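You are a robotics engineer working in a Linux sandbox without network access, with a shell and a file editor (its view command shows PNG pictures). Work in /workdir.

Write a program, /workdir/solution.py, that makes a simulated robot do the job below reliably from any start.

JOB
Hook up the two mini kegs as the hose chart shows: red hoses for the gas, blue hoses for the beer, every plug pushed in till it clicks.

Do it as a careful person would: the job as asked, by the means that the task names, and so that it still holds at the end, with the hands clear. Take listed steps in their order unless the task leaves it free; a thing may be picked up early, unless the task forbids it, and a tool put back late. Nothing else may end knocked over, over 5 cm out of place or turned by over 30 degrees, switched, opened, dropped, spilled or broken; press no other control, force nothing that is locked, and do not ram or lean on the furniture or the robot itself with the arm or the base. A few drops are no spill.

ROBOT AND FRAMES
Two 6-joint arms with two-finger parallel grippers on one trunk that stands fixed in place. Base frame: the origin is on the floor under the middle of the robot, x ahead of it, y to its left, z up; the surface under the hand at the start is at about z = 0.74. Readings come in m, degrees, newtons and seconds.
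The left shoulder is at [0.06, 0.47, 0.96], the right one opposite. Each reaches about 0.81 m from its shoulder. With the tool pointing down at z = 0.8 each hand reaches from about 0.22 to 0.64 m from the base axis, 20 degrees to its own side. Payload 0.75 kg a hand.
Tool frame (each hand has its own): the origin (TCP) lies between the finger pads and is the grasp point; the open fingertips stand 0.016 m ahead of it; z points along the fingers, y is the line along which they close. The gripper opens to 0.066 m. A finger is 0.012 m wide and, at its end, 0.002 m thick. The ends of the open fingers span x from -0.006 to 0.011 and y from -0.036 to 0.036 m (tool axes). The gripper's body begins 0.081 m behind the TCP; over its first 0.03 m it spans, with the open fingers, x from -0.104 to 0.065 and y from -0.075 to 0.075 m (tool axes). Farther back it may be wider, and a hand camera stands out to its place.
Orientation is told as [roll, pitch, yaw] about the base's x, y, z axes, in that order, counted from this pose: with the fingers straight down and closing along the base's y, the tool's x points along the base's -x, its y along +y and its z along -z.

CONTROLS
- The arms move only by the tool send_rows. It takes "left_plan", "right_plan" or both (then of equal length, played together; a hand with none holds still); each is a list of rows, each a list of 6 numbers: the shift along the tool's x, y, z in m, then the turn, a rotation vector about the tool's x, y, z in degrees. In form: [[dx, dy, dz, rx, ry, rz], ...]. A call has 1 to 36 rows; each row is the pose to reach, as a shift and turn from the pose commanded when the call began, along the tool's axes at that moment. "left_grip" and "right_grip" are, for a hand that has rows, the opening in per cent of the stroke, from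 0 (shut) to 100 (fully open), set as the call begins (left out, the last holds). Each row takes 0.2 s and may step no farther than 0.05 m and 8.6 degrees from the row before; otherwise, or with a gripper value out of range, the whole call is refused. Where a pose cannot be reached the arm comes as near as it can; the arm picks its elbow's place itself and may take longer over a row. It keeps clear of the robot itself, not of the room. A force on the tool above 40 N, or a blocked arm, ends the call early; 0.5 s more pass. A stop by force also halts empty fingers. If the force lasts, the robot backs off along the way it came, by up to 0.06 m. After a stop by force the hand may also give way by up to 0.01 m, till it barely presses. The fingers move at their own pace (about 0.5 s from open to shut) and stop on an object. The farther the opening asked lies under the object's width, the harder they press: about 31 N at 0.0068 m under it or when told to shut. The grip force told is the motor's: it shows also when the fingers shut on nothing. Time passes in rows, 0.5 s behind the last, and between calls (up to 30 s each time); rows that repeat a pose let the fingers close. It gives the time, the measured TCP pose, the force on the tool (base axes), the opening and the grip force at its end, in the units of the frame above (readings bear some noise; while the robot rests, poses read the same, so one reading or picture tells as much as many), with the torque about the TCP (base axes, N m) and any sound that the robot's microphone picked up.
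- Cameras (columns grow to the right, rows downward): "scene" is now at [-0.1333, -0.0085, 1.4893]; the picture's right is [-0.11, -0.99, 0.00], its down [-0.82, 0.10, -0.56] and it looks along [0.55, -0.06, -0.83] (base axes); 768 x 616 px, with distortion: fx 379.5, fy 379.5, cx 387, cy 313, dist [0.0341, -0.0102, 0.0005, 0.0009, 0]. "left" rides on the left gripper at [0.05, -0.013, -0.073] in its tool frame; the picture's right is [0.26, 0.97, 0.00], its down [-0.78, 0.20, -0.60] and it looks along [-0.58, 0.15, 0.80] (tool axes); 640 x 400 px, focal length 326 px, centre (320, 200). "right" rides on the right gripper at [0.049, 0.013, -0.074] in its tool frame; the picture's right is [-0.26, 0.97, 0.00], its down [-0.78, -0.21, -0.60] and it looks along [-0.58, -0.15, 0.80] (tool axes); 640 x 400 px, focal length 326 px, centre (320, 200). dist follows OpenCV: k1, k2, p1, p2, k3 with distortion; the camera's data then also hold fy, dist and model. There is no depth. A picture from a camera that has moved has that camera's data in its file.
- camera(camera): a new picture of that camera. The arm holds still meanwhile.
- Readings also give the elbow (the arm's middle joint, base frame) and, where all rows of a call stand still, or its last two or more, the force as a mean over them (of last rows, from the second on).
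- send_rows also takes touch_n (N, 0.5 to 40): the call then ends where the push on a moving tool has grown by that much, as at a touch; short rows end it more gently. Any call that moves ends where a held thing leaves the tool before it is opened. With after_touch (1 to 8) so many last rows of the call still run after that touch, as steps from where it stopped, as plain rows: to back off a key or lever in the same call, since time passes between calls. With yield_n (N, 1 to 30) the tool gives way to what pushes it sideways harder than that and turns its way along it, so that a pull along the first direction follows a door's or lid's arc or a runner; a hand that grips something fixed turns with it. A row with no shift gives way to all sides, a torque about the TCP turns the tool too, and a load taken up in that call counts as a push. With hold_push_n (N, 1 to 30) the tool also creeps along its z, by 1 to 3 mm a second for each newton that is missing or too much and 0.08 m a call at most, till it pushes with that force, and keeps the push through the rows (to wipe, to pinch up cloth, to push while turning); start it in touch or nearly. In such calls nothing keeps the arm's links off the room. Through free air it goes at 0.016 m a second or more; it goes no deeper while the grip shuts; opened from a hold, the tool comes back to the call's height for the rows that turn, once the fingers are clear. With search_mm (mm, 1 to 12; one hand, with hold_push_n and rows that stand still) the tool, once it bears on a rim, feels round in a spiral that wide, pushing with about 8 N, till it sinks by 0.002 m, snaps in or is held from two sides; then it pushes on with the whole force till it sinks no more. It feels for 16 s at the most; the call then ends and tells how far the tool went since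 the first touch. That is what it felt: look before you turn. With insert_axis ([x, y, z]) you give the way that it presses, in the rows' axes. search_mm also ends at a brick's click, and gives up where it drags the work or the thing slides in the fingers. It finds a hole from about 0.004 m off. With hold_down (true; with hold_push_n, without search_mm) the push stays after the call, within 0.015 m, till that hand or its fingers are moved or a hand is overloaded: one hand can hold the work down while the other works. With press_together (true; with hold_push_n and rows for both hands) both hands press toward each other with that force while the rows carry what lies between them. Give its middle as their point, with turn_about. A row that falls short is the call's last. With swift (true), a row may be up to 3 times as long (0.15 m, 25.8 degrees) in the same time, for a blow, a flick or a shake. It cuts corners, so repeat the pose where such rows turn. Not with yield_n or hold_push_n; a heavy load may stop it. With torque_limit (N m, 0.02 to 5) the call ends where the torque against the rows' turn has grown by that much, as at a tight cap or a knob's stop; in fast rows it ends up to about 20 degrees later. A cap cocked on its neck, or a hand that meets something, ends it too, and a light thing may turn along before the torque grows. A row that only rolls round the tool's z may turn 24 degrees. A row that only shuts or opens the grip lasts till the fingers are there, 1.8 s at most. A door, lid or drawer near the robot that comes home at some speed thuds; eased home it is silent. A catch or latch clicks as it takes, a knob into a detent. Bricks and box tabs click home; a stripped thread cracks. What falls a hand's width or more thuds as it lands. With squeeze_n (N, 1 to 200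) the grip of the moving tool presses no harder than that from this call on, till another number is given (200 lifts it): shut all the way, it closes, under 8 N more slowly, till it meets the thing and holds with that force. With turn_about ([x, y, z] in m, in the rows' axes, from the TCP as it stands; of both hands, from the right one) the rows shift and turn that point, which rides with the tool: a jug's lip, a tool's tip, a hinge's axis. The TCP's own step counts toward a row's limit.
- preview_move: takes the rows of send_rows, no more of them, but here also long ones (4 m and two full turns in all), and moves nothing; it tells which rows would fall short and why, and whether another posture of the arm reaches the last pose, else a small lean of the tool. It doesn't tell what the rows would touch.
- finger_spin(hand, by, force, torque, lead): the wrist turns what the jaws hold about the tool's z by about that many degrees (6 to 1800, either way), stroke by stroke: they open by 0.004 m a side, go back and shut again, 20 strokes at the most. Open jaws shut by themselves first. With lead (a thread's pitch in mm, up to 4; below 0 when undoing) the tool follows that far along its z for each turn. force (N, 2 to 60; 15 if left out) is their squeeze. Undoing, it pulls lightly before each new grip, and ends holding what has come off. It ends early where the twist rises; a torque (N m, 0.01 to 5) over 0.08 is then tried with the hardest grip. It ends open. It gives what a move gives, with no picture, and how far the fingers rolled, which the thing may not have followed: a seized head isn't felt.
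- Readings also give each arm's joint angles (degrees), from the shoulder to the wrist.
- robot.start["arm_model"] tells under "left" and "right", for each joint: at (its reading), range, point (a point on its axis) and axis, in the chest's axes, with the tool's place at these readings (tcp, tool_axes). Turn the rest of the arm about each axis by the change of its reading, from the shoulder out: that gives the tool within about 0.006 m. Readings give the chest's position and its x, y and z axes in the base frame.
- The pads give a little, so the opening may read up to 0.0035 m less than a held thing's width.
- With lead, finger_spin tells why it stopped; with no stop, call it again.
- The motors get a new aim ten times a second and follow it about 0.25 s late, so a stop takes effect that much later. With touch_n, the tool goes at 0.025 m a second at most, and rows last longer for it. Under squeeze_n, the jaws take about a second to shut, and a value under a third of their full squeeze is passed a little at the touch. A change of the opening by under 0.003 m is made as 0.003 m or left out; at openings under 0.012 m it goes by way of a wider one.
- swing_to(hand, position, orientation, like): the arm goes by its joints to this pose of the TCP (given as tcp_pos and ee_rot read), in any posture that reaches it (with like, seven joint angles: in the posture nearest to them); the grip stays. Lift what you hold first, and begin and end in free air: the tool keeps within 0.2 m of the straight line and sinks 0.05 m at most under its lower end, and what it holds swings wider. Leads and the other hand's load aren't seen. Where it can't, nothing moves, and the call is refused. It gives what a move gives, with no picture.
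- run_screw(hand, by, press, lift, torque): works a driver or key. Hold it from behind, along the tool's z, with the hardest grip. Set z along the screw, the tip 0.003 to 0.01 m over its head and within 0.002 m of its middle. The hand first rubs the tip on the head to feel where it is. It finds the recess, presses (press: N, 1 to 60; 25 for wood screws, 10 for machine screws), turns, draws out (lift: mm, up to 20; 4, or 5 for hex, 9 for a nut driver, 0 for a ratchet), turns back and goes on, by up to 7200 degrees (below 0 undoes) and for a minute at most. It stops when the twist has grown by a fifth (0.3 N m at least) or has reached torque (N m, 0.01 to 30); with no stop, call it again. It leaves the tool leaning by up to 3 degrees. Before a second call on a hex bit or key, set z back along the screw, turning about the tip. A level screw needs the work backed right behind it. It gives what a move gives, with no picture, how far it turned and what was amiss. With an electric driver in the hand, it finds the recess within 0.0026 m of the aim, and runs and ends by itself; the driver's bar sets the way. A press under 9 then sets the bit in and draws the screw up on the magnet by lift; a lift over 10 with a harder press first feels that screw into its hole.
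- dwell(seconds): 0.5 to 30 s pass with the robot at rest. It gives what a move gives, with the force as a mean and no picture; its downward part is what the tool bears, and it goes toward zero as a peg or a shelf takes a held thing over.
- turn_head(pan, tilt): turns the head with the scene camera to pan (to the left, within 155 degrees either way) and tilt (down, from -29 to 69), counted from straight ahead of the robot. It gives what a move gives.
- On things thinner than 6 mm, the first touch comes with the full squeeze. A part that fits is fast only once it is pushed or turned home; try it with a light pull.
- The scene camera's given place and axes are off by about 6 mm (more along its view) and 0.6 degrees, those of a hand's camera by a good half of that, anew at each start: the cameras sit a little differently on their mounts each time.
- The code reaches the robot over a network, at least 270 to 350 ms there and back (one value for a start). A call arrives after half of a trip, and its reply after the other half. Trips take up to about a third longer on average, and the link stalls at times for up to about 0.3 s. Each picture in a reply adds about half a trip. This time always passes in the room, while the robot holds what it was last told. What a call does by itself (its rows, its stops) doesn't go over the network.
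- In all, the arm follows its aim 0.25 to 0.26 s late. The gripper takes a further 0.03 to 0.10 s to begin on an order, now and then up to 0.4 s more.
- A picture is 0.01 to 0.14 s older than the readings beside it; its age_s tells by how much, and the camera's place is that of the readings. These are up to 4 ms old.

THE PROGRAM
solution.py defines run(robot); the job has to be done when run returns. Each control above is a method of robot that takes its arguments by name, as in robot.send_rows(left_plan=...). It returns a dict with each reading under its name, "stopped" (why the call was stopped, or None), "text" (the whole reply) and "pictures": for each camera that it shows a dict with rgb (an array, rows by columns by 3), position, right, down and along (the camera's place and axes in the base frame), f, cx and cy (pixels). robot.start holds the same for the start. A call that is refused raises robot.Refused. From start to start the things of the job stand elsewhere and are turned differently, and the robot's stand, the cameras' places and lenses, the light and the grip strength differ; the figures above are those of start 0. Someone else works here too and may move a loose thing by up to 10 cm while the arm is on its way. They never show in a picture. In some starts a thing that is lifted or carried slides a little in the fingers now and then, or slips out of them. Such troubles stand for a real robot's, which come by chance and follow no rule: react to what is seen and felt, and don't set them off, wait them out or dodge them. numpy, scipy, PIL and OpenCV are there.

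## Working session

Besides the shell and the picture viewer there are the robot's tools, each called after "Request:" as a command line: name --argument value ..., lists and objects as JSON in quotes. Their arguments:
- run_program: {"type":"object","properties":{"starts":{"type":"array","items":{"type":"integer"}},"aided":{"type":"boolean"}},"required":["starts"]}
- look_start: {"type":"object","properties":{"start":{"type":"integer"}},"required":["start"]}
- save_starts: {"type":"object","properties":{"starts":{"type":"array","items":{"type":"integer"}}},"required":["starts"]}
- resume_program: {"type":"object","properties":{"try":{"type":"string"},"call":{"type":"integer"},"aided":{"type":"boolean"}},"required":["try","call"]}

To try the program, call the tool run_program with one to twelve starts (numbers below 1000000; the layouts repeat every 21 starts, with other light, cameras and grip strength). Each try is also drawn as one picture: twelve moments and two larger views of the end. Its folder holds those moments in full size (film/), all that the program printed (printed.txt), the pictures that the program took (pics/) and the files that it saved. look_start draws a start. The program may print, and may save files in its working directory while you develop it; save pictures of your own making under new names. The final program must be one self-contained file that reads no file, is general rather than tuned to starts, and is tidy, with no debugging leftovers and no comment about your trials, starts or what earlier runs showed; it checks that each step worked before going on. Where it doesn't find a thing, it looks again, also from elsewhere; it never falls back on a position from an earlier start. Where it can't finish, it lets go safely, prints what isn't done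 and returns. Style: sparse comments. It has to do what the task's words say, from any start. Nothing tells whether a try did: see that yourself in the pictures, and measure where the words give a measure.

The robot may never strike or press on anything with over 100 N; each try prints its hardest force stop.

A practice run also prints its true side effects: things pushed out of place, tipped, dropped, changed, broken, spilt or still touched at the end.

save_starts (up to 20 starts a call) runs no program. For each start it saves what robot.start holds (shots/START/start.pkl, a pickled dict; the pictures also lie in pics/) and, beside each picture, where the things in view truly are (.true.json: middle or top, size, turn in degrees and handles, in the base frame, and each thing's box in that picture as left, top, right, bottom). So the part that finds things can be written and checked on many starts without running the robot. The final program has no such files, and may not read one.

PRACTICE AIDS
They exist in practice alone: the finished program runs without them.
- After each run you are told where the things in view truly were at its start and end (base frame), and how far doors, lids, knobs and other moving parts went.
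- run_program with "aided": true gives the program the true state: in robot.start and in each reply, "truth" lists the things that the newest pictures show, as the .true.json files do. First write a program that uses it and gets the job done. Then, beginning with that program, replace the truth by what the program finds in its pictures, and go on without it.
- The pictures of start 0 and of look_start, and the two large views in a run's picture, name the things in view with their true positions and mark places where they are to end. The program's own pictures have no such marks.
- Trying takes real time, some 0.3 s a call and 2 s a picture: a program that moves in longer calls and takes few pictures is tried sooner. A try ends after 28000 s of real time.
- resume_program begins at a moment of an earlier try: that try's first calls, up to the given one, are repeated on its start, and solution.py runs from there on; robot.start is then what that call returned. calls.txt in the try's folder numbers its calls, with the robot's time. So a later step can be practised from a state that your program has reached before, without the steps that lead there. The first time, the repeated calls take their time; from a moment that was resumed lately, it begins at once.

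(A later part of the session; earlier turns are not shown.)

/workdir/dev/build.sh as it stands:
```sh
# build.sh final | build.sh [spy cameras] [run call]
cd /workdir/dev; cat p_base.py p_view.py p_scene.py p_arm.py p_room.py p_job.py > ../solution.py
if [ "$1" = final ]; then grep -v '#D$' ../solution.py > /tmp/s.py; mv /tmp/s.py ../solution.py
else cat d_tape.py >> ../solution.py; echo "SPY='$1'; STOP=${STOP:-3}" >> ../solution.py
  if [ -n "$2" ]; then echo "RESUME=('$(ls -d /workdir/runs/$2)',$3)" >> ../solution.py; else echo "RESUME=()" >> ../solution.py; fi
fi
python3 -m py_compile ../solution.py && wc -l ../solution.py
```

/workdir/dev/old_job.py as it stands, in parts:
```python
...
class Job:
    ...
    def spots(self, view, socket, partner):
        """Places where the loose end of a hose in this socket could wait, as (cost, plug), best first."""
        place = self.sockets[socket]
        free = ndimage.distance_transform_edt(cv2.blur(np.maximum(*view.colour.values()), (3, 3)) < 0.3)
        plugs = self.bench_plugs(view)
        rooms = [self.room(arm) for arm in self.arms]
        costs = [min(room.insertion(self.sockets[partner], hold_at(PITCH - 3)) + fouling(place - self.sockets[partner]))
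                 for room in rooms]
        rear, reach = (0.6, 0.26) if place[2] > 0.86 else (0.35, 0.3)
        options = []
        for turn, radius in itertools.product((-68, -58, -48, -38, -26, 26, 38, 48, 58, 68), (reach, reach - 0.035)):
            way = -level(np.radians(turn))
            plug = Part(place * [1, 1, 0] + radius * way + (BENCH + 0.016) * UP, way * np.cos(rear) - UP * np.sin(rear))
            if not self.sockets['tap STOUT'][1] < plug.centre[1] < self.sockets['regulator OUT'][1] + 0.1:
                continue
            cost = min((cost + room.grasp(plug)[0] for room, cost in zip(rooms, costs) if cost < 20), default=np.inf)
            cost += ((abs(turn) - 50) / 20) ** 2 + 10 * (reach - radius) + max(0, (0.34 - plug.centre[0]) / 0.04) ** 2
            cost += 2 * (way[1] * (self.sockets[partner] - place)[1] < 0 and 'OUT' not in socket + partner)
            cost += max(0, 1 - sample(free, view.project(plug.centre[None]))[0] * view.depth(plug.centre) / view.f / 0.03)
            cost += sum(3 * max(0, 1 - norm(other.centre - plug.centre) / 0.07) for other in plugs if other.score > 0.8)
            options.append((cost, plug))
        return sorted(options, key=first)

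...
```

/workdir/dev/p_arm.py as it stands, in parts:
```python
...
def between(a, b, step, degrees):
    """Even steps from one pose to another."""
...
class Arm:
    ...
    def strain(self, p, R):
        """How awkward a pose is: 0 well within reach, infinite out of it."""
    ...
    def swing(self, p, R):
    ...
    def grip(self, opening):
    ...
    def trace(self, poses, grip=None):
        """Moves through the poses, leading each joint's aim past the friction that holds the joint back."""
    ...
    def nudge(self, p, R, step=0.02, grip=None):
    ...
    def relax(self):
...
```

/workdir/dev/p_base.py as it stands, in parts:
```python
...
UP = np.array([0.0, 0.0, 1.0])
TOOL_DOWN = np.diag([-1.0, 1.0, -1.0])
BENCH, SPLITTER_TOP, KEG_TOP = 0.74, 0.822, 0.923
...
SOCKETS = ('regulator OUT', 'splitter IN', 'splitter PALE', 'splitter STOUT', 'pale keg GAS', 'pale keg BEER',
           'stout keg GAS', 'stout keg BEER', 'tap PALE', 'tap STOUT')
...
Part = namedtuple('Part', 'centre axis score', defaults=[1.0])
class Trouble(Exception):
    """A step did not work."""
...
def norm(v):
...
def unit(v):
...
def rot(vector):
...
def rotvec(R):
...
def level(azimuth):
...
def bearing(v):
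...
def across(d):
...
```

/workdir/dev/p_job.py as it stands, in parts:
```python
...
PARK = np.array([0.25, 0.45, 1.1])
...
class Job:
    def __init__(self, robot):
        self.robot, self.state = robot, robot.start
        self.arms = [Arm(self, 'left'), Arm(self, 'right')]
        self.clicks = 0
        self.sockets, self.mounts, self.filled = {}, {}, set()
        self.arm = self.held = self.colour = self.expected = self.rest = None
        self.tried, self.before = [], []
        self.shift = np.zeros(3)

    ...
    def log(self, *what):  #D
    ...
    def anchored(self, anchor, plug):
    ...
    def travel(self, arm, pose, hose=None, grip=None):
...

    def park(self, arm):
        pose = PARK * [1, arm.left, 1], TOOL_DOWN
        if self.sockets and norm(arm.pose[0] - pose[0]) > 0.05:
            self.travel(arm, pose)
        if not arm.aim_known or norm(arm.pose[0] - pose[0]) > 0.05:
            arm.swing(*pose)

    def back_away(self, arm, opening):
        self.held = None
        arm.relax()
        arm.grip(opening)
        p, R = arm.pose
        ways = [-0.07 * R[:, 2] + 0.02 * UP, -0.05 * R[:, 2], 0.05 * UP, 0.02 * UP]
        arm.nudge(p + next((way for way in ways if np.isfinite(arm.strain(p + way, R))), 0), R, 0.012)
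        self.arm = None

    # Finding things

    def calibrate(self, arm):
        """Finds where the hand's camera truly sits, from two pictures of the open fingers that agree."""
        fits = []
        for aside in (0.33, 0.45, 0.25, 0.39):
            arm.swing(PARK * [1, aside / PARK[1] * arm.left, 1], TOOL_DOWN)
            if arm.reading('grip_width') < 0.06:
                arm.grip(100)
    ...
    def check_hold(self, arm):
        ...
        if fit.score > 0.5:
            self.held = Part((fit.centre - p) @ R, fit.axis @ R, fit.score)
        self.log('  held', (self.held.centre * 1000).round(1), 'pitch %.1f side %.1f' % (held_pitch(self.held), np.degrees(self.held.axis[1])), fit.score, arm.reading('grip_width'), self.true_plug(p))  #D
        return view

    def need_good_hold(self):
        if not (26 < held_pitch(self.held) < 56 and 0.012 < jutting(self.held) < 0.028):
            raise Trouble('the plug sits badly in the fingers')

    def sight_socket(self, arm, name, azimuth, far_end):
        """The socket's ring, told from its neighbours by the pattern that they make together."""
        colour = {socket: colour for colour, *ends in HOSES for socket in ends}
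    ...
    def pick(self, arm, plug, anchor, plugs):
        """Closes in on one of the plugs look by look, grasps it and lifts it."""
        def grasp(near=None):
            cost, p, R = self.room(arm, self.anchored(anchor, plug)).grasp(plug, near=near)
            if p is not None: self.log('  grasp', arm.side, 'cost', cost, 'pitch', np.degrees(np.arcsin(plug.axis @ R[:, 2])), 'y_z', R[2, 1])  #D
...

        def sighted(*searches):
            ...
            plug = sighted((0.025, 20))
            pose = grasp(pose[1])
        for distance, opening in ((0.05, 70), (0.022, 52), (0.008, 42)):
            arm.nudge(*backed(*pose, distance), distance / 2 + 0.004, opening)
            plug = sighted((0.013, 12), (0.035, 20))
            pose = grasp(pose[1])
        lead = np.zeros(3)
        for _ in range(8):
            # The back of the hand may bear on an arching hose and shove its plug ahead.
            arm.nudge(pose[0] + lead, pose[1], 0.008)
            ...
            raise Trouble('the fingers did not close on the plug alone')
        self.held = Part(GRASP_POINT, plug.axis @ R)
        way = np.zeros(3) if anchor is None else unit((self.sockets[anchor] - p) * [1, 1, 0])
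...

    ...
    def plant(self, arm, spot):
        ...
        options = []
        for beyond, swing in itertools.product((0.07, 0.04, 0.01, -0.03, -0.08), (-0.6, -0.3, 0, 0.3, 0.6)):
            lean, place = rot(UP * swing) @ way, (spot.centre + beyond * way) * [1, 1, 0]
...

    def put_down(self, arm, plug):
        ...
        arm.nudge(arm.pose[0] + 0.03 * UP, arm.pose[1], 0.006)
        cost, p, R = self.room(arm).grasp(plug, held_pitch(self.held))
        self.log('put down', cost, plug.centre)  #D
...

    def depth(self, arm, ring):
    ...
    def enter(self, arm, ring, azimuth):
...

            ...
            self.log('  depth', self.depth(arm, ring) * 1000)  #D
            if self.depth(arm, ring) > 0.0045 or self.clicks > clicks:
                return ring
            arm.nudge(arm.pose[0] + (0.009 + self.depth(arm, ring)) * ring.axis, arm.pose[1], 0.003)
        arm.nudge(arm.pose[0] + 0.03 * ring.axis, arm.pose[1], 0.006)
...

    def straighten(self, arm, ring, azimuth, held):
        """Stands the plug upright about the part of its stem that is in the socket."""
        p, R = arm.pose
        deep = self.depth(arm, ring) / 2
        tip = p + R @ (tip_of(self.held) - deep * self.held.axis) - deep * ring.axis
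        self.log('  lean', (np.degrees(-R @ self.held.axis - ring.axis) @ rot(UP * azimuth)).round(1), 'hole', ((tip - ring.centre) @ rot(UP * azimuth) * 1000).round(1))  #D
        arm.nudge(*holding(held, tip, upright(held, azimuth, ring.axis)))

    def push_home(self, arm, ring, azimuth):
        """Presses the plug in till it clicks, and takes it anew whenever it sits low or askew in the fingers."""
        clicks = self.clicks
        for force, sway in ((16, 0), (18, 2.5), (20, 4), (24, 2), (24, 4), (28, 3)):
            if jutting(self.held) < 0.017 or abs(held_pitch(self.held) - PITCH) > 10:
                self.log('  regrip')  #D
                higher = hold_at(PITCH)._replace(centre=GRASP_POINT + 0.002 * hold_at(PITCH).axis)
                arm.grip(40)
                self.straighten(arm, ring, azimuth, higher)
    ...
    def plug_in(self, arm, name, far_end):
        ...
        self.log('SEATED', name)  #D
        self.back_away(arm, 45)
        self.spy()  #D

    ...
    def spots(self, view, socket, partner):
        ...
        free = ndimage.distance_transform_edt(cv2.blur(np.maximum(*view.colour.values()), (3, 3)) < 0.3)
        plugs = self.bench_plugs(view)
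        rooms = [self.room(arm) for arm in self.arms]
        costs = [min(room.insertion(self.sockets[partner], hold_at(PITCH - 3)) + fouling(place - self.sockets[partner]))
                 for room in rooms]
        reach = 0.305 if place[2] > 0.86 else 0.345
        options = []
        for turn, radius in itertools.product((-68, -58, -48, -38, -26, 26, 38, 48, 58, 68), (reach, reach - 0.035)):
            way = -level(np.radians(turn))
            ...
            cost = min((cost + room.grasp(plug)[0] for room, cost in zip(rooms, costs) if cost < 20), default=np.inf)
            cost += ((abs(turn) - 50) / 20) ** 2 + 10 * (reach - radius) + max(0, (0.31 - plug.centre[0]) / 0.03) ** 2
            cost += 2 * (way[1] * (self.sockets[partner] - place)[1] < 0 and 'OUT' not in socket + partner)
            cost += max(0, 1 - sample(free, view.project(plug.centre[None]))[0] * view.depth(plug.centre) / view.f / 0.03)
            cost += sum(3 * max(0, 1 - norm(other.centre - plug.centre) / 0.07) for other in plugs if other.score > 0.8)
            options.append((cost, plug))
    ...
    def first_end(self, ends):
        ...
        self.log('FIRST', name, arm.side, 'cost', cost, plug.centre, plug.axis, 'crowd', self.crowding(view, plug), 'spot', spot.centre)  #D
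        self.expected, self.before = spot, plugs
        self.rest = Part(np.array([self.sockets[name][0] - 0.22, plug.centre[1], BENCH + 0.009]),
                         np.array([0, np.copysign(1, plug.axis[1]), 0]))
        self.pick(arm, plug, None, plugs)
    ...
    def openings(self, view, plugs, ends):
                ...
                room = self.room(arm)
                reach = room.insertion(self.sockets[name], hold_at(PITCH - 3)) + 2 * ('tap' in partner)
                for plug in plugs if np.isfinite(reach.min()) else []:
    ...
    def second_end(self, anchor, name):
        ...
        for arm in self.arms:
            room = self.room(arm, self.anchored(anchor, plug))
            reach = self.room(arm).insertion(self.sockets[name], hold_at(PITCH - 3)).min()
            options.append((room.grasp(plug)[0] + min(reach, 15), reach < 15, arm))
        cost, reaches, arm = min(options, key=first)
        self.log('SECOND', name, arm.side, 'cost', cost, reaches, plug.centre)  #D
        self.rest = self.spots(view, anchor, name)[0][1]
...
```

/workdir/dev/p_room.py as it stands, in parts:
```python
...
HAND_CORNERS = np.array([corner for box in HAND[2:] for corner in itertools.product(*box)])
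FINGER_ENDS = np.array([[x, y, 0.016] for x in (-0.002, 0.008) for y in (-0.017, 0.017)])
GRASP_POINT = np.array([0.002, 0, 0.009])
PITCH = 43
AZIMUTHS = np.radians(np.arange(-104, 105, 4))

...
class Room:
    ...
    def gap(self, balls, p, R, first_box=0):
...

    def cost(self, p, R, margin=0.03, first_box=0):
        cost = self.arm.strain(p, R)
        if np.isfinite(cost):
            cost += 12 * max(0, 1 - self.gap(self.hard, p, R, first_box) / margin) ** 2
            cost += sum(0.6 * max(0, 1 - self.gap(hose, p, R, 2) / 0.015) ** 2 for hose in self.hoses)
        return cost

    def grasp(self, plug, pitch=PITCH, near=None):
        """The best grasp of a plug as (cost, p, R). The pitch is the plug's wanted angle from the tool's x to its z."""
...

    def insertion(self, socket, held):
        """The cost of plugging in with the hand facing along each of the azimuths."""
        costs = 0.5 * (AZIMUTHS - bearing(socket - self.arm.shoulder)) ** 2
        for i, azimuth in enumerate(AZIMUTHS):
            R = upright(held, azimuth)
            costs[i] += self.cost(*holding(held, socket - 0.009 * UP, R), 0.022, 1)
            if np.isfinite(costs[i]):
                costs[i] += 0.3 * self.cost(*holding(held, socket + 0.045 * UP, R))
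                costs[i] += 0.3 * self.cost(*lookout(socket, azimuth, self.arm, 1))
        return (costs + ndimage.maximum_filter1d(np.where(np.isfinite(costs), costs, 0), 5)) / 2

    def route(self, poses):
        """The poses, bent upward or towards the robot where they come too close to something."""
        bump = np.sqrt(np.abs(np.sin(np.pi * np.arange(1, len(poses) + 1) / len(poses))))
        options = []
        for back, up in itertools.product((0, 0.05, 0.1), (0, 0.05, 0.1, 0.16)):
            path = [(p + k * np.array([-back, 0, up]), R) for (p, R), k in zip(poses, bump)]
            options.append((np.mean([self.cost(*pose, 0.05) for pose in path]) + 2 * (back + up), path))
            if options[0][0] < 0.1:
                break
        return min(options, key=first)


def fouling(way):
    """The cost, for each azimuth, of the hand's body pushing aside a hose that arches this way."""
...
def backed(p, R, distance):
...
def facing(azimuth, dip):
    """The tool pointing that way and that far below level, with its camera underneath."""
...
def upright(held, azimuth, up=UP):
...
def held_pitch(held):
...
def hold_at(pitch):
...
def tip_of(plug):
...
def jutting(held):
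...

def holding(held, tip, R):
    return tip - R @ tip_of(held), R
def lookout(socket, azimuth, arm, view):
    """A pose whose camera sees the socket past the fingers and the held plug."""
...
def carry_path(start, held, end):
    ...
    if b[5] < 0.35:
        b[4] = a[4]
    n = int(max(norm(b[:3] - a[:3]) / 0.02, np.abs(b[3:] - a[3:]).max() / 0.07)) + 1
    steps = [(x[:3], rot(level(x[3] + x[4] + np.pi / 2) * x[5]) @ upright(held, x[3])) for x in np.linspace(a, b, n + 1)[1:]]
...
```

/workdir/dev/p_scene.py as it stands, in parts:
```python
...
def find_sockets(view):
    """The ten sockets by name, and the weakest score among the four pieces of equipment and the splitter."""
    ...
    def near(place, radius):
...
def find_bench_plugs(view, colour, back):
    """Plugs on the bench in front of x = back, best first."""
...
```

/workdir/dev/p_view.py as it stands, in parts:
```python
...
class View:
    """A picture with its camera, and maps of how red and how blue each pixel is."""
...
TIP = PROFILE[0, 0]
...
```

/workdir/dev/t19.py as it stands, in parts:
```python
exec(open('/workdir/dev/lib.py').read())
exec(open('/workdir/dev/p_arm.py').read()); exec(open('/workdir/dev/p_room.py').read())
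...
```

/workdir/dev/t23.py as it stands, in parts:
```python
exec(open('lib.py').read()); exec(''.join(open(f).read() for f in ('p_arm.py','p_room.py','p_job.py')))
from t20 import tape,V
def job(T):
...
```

View /workdir/v/m.png

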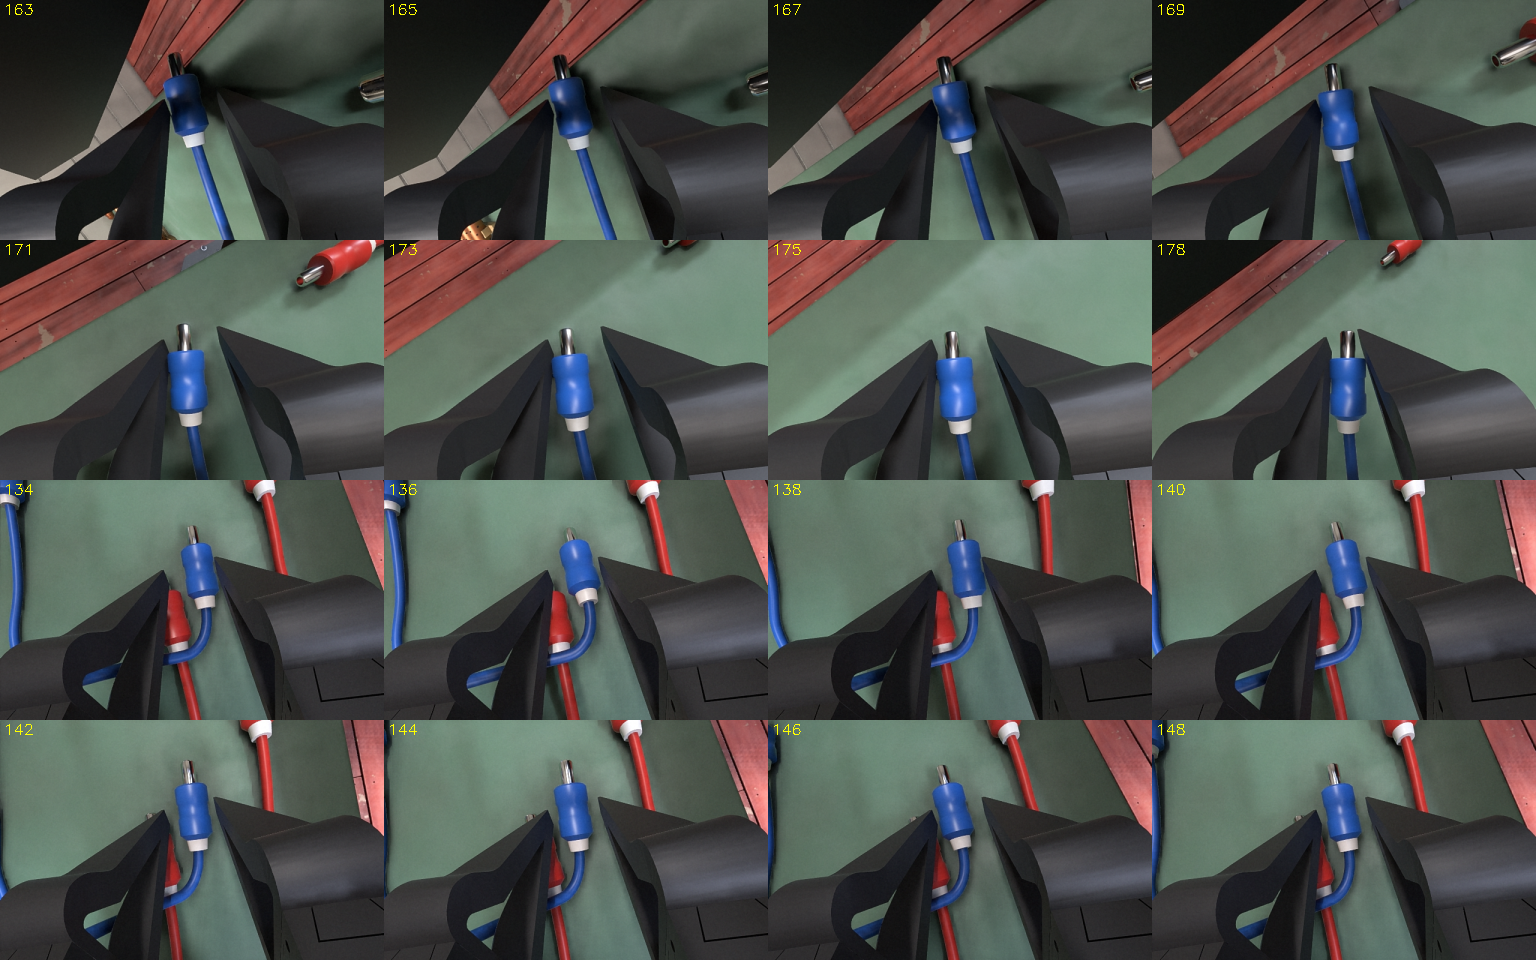

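```bash
cd /workdir/dev; cat > ed.py <<'E'
import re
D='/workdir/dev/'
def sub(f,a,b):
    s=open(D+f).read(); assert s.count(a)==1,(f,s.count(a),a); open(D+f,'w').write(s.replace(a,b))
def redef(f, text):
    text=text.strip('\n'); name=re.match(r' *def (\w+)',text)[1]; s=open(D+f).read()
    m=re.search(r'^(%s)def %s\(.*?(?=\n\n+(?:\1def |\1@|\1# |class |def |[A-Z#])|\n*\Z)' % (re.match(' *',text)[0],name), s, re.S|re.M)
    assert m, name
    open(D+f,'w').write(s[:m.start()]+text+s[m.end():])
J,RM,A,VW,SC='p_job.py','p_room.py','p_arm.py','p_view.py','p_scene.py'
E
cat > /tmp/e.py <<'E'
exec(open('/workdir/dev/ed.py').read())
sub(RM,'''        b[4] = a[4]
''','''        limit = max(abs(a[4]), 2.0)
        b[4] = np.clip(a[4] + a[3] - b[3], -limit, limit)
''')
redef(RM,'''
    def cost(self, p, R, margin=0.03, first_box=0):
        cost = self.arm.strain(p, R)
        if np.isfinite(cost):
            cost += 12 * max(0, 1 - self.gap(self.hard, p, R, first_box) / margin) ** 2
            cost += sum(0.6 * np.clip(1 - self.gap(hose, p, R, 2) / 0.015, 0, 1.8) ** 2 for hose in self.hoses)
        return cost
''')
redef(RM,'''
    def grasp(self, plug, pitch=PITCH, near=None, leeway=0.3):
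        """The best grasp of a plug as (cost, p, R), if possible within the leeway (radians) of a given orientation."""
        centre, axis = plug[:2]
        rear = max(0, -axis[2])
        floor = centre[2] - max(0.009 + 0.01 * rear, 0.003 + TIP * rear)
        top = across(axis)[1] * -1
        best = np.inf, np.inf, None, None
        for roll, tilt in itertools.product(np.arange(-180, 180, 12), [*np.arange(pitch, 30, -4), min(pitch, 20), 8]):
            over = rot(axis * np.radians(roll)) @ top
            z = axis * np.sin(np.radians(tilt)) - over * np.cos(np.radians(tilt))
            y = np.cross(axis, over)
            R = np.column_stack([np.cross(y, z), y, z])
            p = centre - R @ GRASP_POINT
            lift = max(0, floor - 0.0005 - p[2] - (FINGER_ENDS @ R[2]).min())
            if lift > 0.004 * max(over[2], 0) or p[2] + (HAND_CORNERS @ R[2]).min() < floor + 0.002:
                continue
            p = p + over * lift / max(over[2], 0.1)
            cost = (lift / 0.002) ** 2 + min(((tilt - pitch) / 5) ** 2, 8) + 0.8 * (1 - over[2]) + 3 * R[2, 1] ** 2
            change = 0 if near is None else (norm(rotvec(R @ near.T)) / leeway) ** 2
            if cost + change < best[0]:
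                cost += self.cost(p, R) + 0.3 * self.cost(*backed(p, R, 0.1), 0.04)
                best = min(best, (cost + change, cost, p, R), key=first)
        return best[1:]
''')
redef(RM,'''
    def insertion(self, socket, held):
        """The cost of plugging in with the hand facing along each of the azimuths."""
        costs = 0.5 * (AZIMUTHS - bearing(socket - self.arm.shoulder)) ** 2
        for i, azimuth in enumerate(AZIMUTHS):
            R = upright(held, azimuth)
            costs[i] += self.cost(*holding(held, socket - 0.009 * UP, R), 0.022, 1)
            if np.isfinite(costs[i]):
                costs[i] += 0.3 * self.cost(*holding(held, socket + 0.01 * UP, R), 0.022, 1)
                costs[i] += 0.3 * min(self.cost(*lookout(socket, azimuth, self.arm, 1)), 8)
        return (costs + ndimage.maximum_filter1d(np.where(np.isfinite(costs), costs, 0), 5)) / 2

    def best_pitch(self, socket):
        """The pitch to hold a plug at for this socket, and the cost of each azimuth. A flatter hand reaches farther."""
        options = []
        for pitch in (PITCH, PITCH - 4, PITCH - 8):
            costs = self.insertion(socket, hold_at(pitch - 3)) + (PITCH - pitch) ** 2 / 30
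            farther = socket + 0.01 * unit((socket - self.arm.shoulder) * [1, 1, 0])
            costs += 6 * np.isinf(self.insertion(farther, hold_at(pitch + 1)))
            options.append((costs.min(), pitch, costs))
            if costs.min() < 3:
                break
        return min(options, key=first)[1:]
''')
sub(RM,'''def holding(held''','''def bite(held):
    """How far the fingers' ends reach past the plug's axis."""
    return np.cross(FINGER_ENDS[0] - held.centre, held.axis)[1]


def holding(held''')
sub(RM,"GRASP_POINT = ","LUMP = np.array([-0.09, 0, -0.115])\nGRASP_POINT = ")
sub(RM,"PITCH = 43\n","PITCH = 43  # A held plug's angle from the tool's x towards its z.\n")

sub(J,'''            self.held = Part((fit.centre - p) @ R, fit.axis @ R, fit.score)
''','''            self.held = Part((fit.centre - p) @ R, fit.axis @ R, fit.score)
        else:
            self.held = self.held._replace(score=(self.held.score + fit.score) / 2)
''')
redef(J,'''
    def need_good_hold(self):
        held = self.held
        if held.score < 0.42 or bite(held) < 0.003 or not (26 < held_pitch(held) < 56 and 0.012 < jutting(held) < 0.028):
            raise Trouble('the plug sits badly in the fingers')
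''')
sub(J,"self.held = Part(GRASP_POINT, plug.axis @ R)","self.held = Part(GRASP_POINT, plug.axis @ R, 0.0)")
sub(J,'''        def grasp(near=None):
            cost, p, R = self.room(arm, self.anchored(anchor, plug)).grasp(plug, near=near)''','''        def grasp(*near):
            cost, p, R = self.room(arm, self.anchored(anchor, plug)).grasp(plug, self.pitch, *near)''')
sub(J,'''            plug = sighted((0.013, 12), (0.035, 20))
            pose = grasp(pose[1])''','''            plug = sighted((0.013, 12), (0.035, 20))
            pose = grasp(pose[1], 0.3 if distance > 0.03 else 0.06)''')
sub(J,'''            pose = grasp(pose[1])
            if norm(pose[0] - arm.pose[0]) < 0.003:
                break''','''            pose = grasp(pose[1], 0.04)
            if norm(pose[0] - arm.pose[0]) < 0.0028 + 0.0003 * look:
                break''')
sub(J,'''        for _ in range(8):
            # The back''','''        for look in range(8):
            # The back''')
sub(J,"self.tried, self.before = [], []","self.tried, self.before, self.pitch = [], [], PITCH")
sub(J,'''    # Finding things
''','''    def slip_out(self, arm):
        """Tips the hand forward and draws it back, so that a loop of hose slides off the lump on its back."""
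        p, R = arm.pose
        room, azimuth = self.room(arm), bearing(np.cross(R[:, 1], UP))
        options = []
        for dip, back, up in itertools.product((105, 90, 75, 60), (0.12, 0.08, 0.04), (-0.03, 0, 0.03)):
            tipped = facing(azimuth, np.radians(dip))
            start = p + R @ LUMP - tipped @ LUMP + up * UP
            poses = (start, tipped), (start - back * level(azimuth), tipped)
            path = between((p, R), poses[0], 0.02, 6) + between(*poses, 0.025, 6)
            cost = sum(room.cost(*pose, 0.04) for pose in poses) + 100 * max(0, BENCH + 0.08 - start[2])
            options.append((cost + (105 - dip) / 15 - 30 * back + 25 * up, path))
        for cost, path in sorted(options, key=first):
            if cost < 10 and all(np.isfinite(arm.strain(*pose)) for pose in path):
                self.log('slip out', cost, path[-1][0], path[-1][1][:, 2])  #D
                arm.trace(path)
                return

    # Finding things
''')
redef(J,'''
    def park(self, arm):
        pose = PARK * [1, arm.left, 1], TOOL_DOWN
        if self.sockets and norm(arm.pose[0] - pose[0]) > 0.05:
            try:
                self.travel(arm, pose)
            except Trouble:
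                self.slip_out(arm)
                raise
        if not arm.aim_known or norm(arm.pose[0] - pose[0]) > 0.05:
            arm.swing(*pose)
''')
redef(J,'''
    def back_away(self, arm, opening, distance=0.07):
        self.held = None
        arm.relax()
        arm.grip(opening)
        p, R = arm.pose
        ways = [distance * (0.3 * UP - R[:, 2]), -0.03 * R[:, 2], 0.05 * UP, 0.02 * UP]
        arm.nudge(p + next((way for way in ways if np.isfinite(arm.strain(p + way, R))), 0), R, 0.012)
        self.arm = None
''')
sub(J,'''        self.back_away(arm, 45)
''','''        self.back_away(arm, 45, 0.03)
        self.slip_out(arm)
''')
sub(J,'''            if self.depth(arm, ring) > 0.0045 or self.clicks > clicks:
                return ring
''','''            if 0.0045 < self.depth(arm, ring) < 0.015 or self.clicks > clicks:
                return ring
''')
redef(J,'''
    def straighten(self, arm, ring, azimuth, held):
        """Stands the plug upright about the part of its stem that is in the socket."""
        p, R = arm.pose
        deep = self.depth(arm, ring) / 2
        tip = p + R @ (tip_of(self.held) - deep * self.held.axis) - deep * ring.axis
        self.log('  lean', (np.degrees(-R @ self.held.axis - ring.axis) @ rot(UP * azimuth)).round(1), 'hole', ((tip - ring.centre) @ rot(UP * azimuth) * 1000).round(1))  #D
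        if norm(np.cross(tip - ring.centre, ring.axis)) > 0.0065:
            raise Trouble('the plug is beside its socket')
        arm.nudge(*holding(held, tip, upright(held, azimuth, ring.axis)))
''')
sub(J,'''abs(held_pitch(self.held) - PITCH) > 10:''','''abs(held_pitch(self.held) - self.pitch) > 10:''')
sub(J,'''                higher = hold_at(PITCH)._replace(centre=GRASP_POINT + 0.002 * hold_at(PITCH).axis)
''','''                higher = hold_at(self.pitch)._replace(centre=GRASP_POINT + 0.002 * hold_at(self.pitch).axis)
''')
sub(J,'''        plugs = self.bench_plugs(view)
        rooms = [self.room(arm) for arm in self.arms]
        costs = [min(room.insertion(self.sockets[partner], hold_at(PITCH - 3)) + fouling(place - self.sockets[partner]))
                 for room in rooms]
        reach = 0.305 if place[2] > 0.86 else 0.345
''','''        plugs = [plug for colour in view.colour for plug in self.bench_plugs(view, colour) if plug.score > 0.8]
        rooms = [self.room(arm) for arm in self.arms]
        costs = [min(room.best_pitch(self.sockets[partner])[1] + fouling(place - self.sockets[partner])) for room in rooms]
        reach = 0.33 if place[2] > 0.86 else 0.375
''')
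sub(J,"(reach, reach - 0.035)):","(reach, reach - 0.03)):")
sub(J," / 0.07) for other in plugs if other.score > 0.8)"," / 0.08) for other in plugs)")
sub(J,"max(0, (0.31 - plug.centre[0]) / 0.03) ** 2","max(0, (0.34 - plug.centre[0]) / 0.04) ** 2")
sub(J,"(0.07, 0.04, 0.01, -0.03, -0.08)","(0.045, 0.02, -0.01, -0.05, -0.1)")
redef(J,'''
    def bench_plugs(self, view, colour=None):
        return find_bench_plugs(view, colour or self.colour, self.sockets['splitter IN'][0] + 0.03)
''')
sub(J,"reach = room.insertion(self.sockets[name], hold_at(PITCH - 3)) + 2 * ('tap' in partner)","reach = room.best_pitch(self.sockets[name])[1] + 3 * ('keg' in name)")
sub(J,'''        self.expected, self.before = spot, plugs
''','''        self.expected, self.before = spot, plugs
        self.pitch = self.room(arm).best_pitch(self.sockets[name])[0]
''')
sub(J,'''            room = self.room(arm, self.anchored(anchor, plug))
            reach = self.room(arm).insertion(self.sockets[name], hold_at(PITCH - 3)).min()
            options.append((room.grasp(plug)[0] + min(reach, 15), reach < 15, arm))
        cost, reaches, arm = min(options, key=first)
''','''            room = self.room(arm, self.anchored(anchor, plug))
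            pitch, reach = self.room(arm).best_pitch(self.sockets[name])
            options.append((room.grasp(plug, pitch)[0] + min(*reach, 18), reach.min() < 18, arm, pitch))
        cost, reaches, arm, self.pitch = min(options, key=first)
''')
sub(J,"self.room(arm).grasp(plug, held_pitch(self.held))","self.room(arm).grasp(plug, min(held_pitch(self.held), PITCH))")
E
python3 /tmp/e.py; STOP=6 sh build.sh scene; cat > t25.py <<'E'
from t23 import *
np.set_printoptions(precision=3,suppress=True,linewidth=200)
print(bite(hold_at(43)))
for d in sorted(glob.glob('/workdir/shots/*'),key=lambda s:int(s.split('/')[-1]))[:21]:
    st=pickle.load(open(d+'/start.pkl','rb'))
    j=job([(0,0,st)]); j.sockets,sc=find_sockets(View(st['pictures']['scene'])); out=[]
    for n in SOCKETS:
        r=[j.room(a).best_pitch(j.sockets[n]) for a in j.arms]
        out.append('/'.join('-' if c.min()>30 else '%d:%.0f'%(p,c.min()) for p,c in r))
    print(d.split('/')[-1],' '.join(out))
E
time python3 t25.py
```

```text
1532 ../solution.py
0.007847469351584188
0 43:0/- 43:3/- 43:0/- 43:0/- 43:0/43:0 39:3/43:0 -/43:0 -/43:0 -/43:2 -/43:2
1 43:0/- 43:1/- 43:0/- 43:0/- 43:0/43:0 43:1/43:0 -/43:0 -/43:0 -/43:2 -/43:2
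2 43:0/- 43:0/- 43:0/- 43:0/- 43:0/39:11 39:3/43:0 -/43:0 -/43:0 -/43:3 -/43:2
3 43:0/- 43:0/- 43:0/- 43:0/39:20 43:0/43:0 43:2/43:0 -/43:0 -/43:0 -/43:2 -/43:2
4 43:0/- 43:2/- 43:0/- 43:0/- 43:0/35:14 39:3/39:1 -/43:0 -/43:0 -/43:2 -/43:2
5 43:0/- 43:1/- 43:0/- 43:1/- 43:0/43:0 43:1/43:0 -/43:0 -/43:0 -/43:2 -/43:2
6 43:0/- 43:2/- 43:0/- 43:0/- 43:0/35:6 43:2/43:0 -/43:0 -/43:0 -/43:3 -/43:2
7 43:0/- 43:1/- 43:0/- 43:0/- 43:0/43:1 39:3/43:0 -/43:0 -/43:0 -/43:2 -/43:2
8 43:0/- 43:0/- 43:0/- 43:0/- 43:0/43:1 43:1/43:0 -/43:0 -/43:0 -/43:2 -/43:2
9 43:0/- 35:12/- 43:15/- 35:22/- 43:0/- 43:0/- 43:0/- 43:1/- -/43:2 -/43:1
10 43:0/- 43:22/- 43:28/- 39:28/- 43:0/35:6 43:0/43:0 43:0/- 43:1/- -/43:2 -/43:2
11 43:0/- 43:1/- 43:0/- 43:0/- 43:0/- 43:0/35:3 35:11/43:0 -/43:0 -/43:2 -/43:2
12 43:0/- 43:0/- 43:0/39:4 43:0/43:1 43:0/43:0 35:13/43:0 -/43:0 -/43:0 -/43:2 -/43:2
13 43:0/- 43:0/- 43:0/39:3 43:0/43:1 39:9/43:1 -/43:0 -/43:0 -/43:0 -/43:3 -/43:2
14 43:0/- 43:0/- 43:0/35:27 43:1/- 43:0/43:0 43:1/43:0 -/43:0 -/43:0 -/43:2 -/43:2
15 43:0/- 43:0/- 43:0/- 43:0/35:18 43:0/43:0 43:2/43:0 -/43:0 -/43:0 -/43:2 -/43:2
16 43:0/- 43:0/- 43:0/- 43:1/- 43:0/39:3 43:0/43:0 -/43:0 -/43:0 -/43:2 -/43:2
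17 43:0/- 43:1/- 43:0/- 43:0/- 43:0/35:12 39:3/39:1 43:0/43:0 43:2/43:0 -/43:2 -/43:2
18 43:0/- 43:20/- 43:28/- 39:18/- 43:0/43:0 39:3/43:0 43:0/43:0 43:1/43:0 -/43:3 -/43:2
19 43:0/- 43:1/- 43:0/- 43:0/39:21 43:0/43:1 43:1/43:0 35:11/43:0 -/43:0 -/43:2 -/43:2
real	0m22.201s
user	0m21.236s
sys	0m1.048s
```

```bash
cd /workdir; ls; ls dev; wc -l dev/p_*.py solution.py
```

```text
__pycache__
dev
pics
runs
shots
solution.py
start0
v
an1.py
an2.py
an3.py
build.sh
core0.py
d_job.py
d_tape.py
e1.py
e10.py
e11.py
e12.py
e13.py
e2.py
e3.py
e4.py
e5.py
e6.py
e7.py
e8.py
e9.py
ed.py
fits.pkl
geo.py
hs.py
lg.sh
lib.py
mont.py
old_arm.py
old_job.py
old_room.py
old_view.py
p_arm.py
p_base.py
p_job.py
p_room.py
p_scene.py
p_view.py
show.py
sm.sh
t1.py
t10.py
t11.py
t12.py
t13.py
t14.py
t15.py
t16.py
t17.py
t18.py
t19.py
t2.py
t20.py
t21.py
t22.py
t23.py
t24.py
t25.py
t3.py
t4.py
t5.py
t6.py
t7.py
t8.py
t9.py
tx.py
   172 dev/p_arm.py
    74 dev/p_base.py
   606 dev/p_job.py
   214 dev/p_room.py
   111 dev/p_scene.py
   296 dev/p_view.py
  1532 solution.py
  3005 total
```

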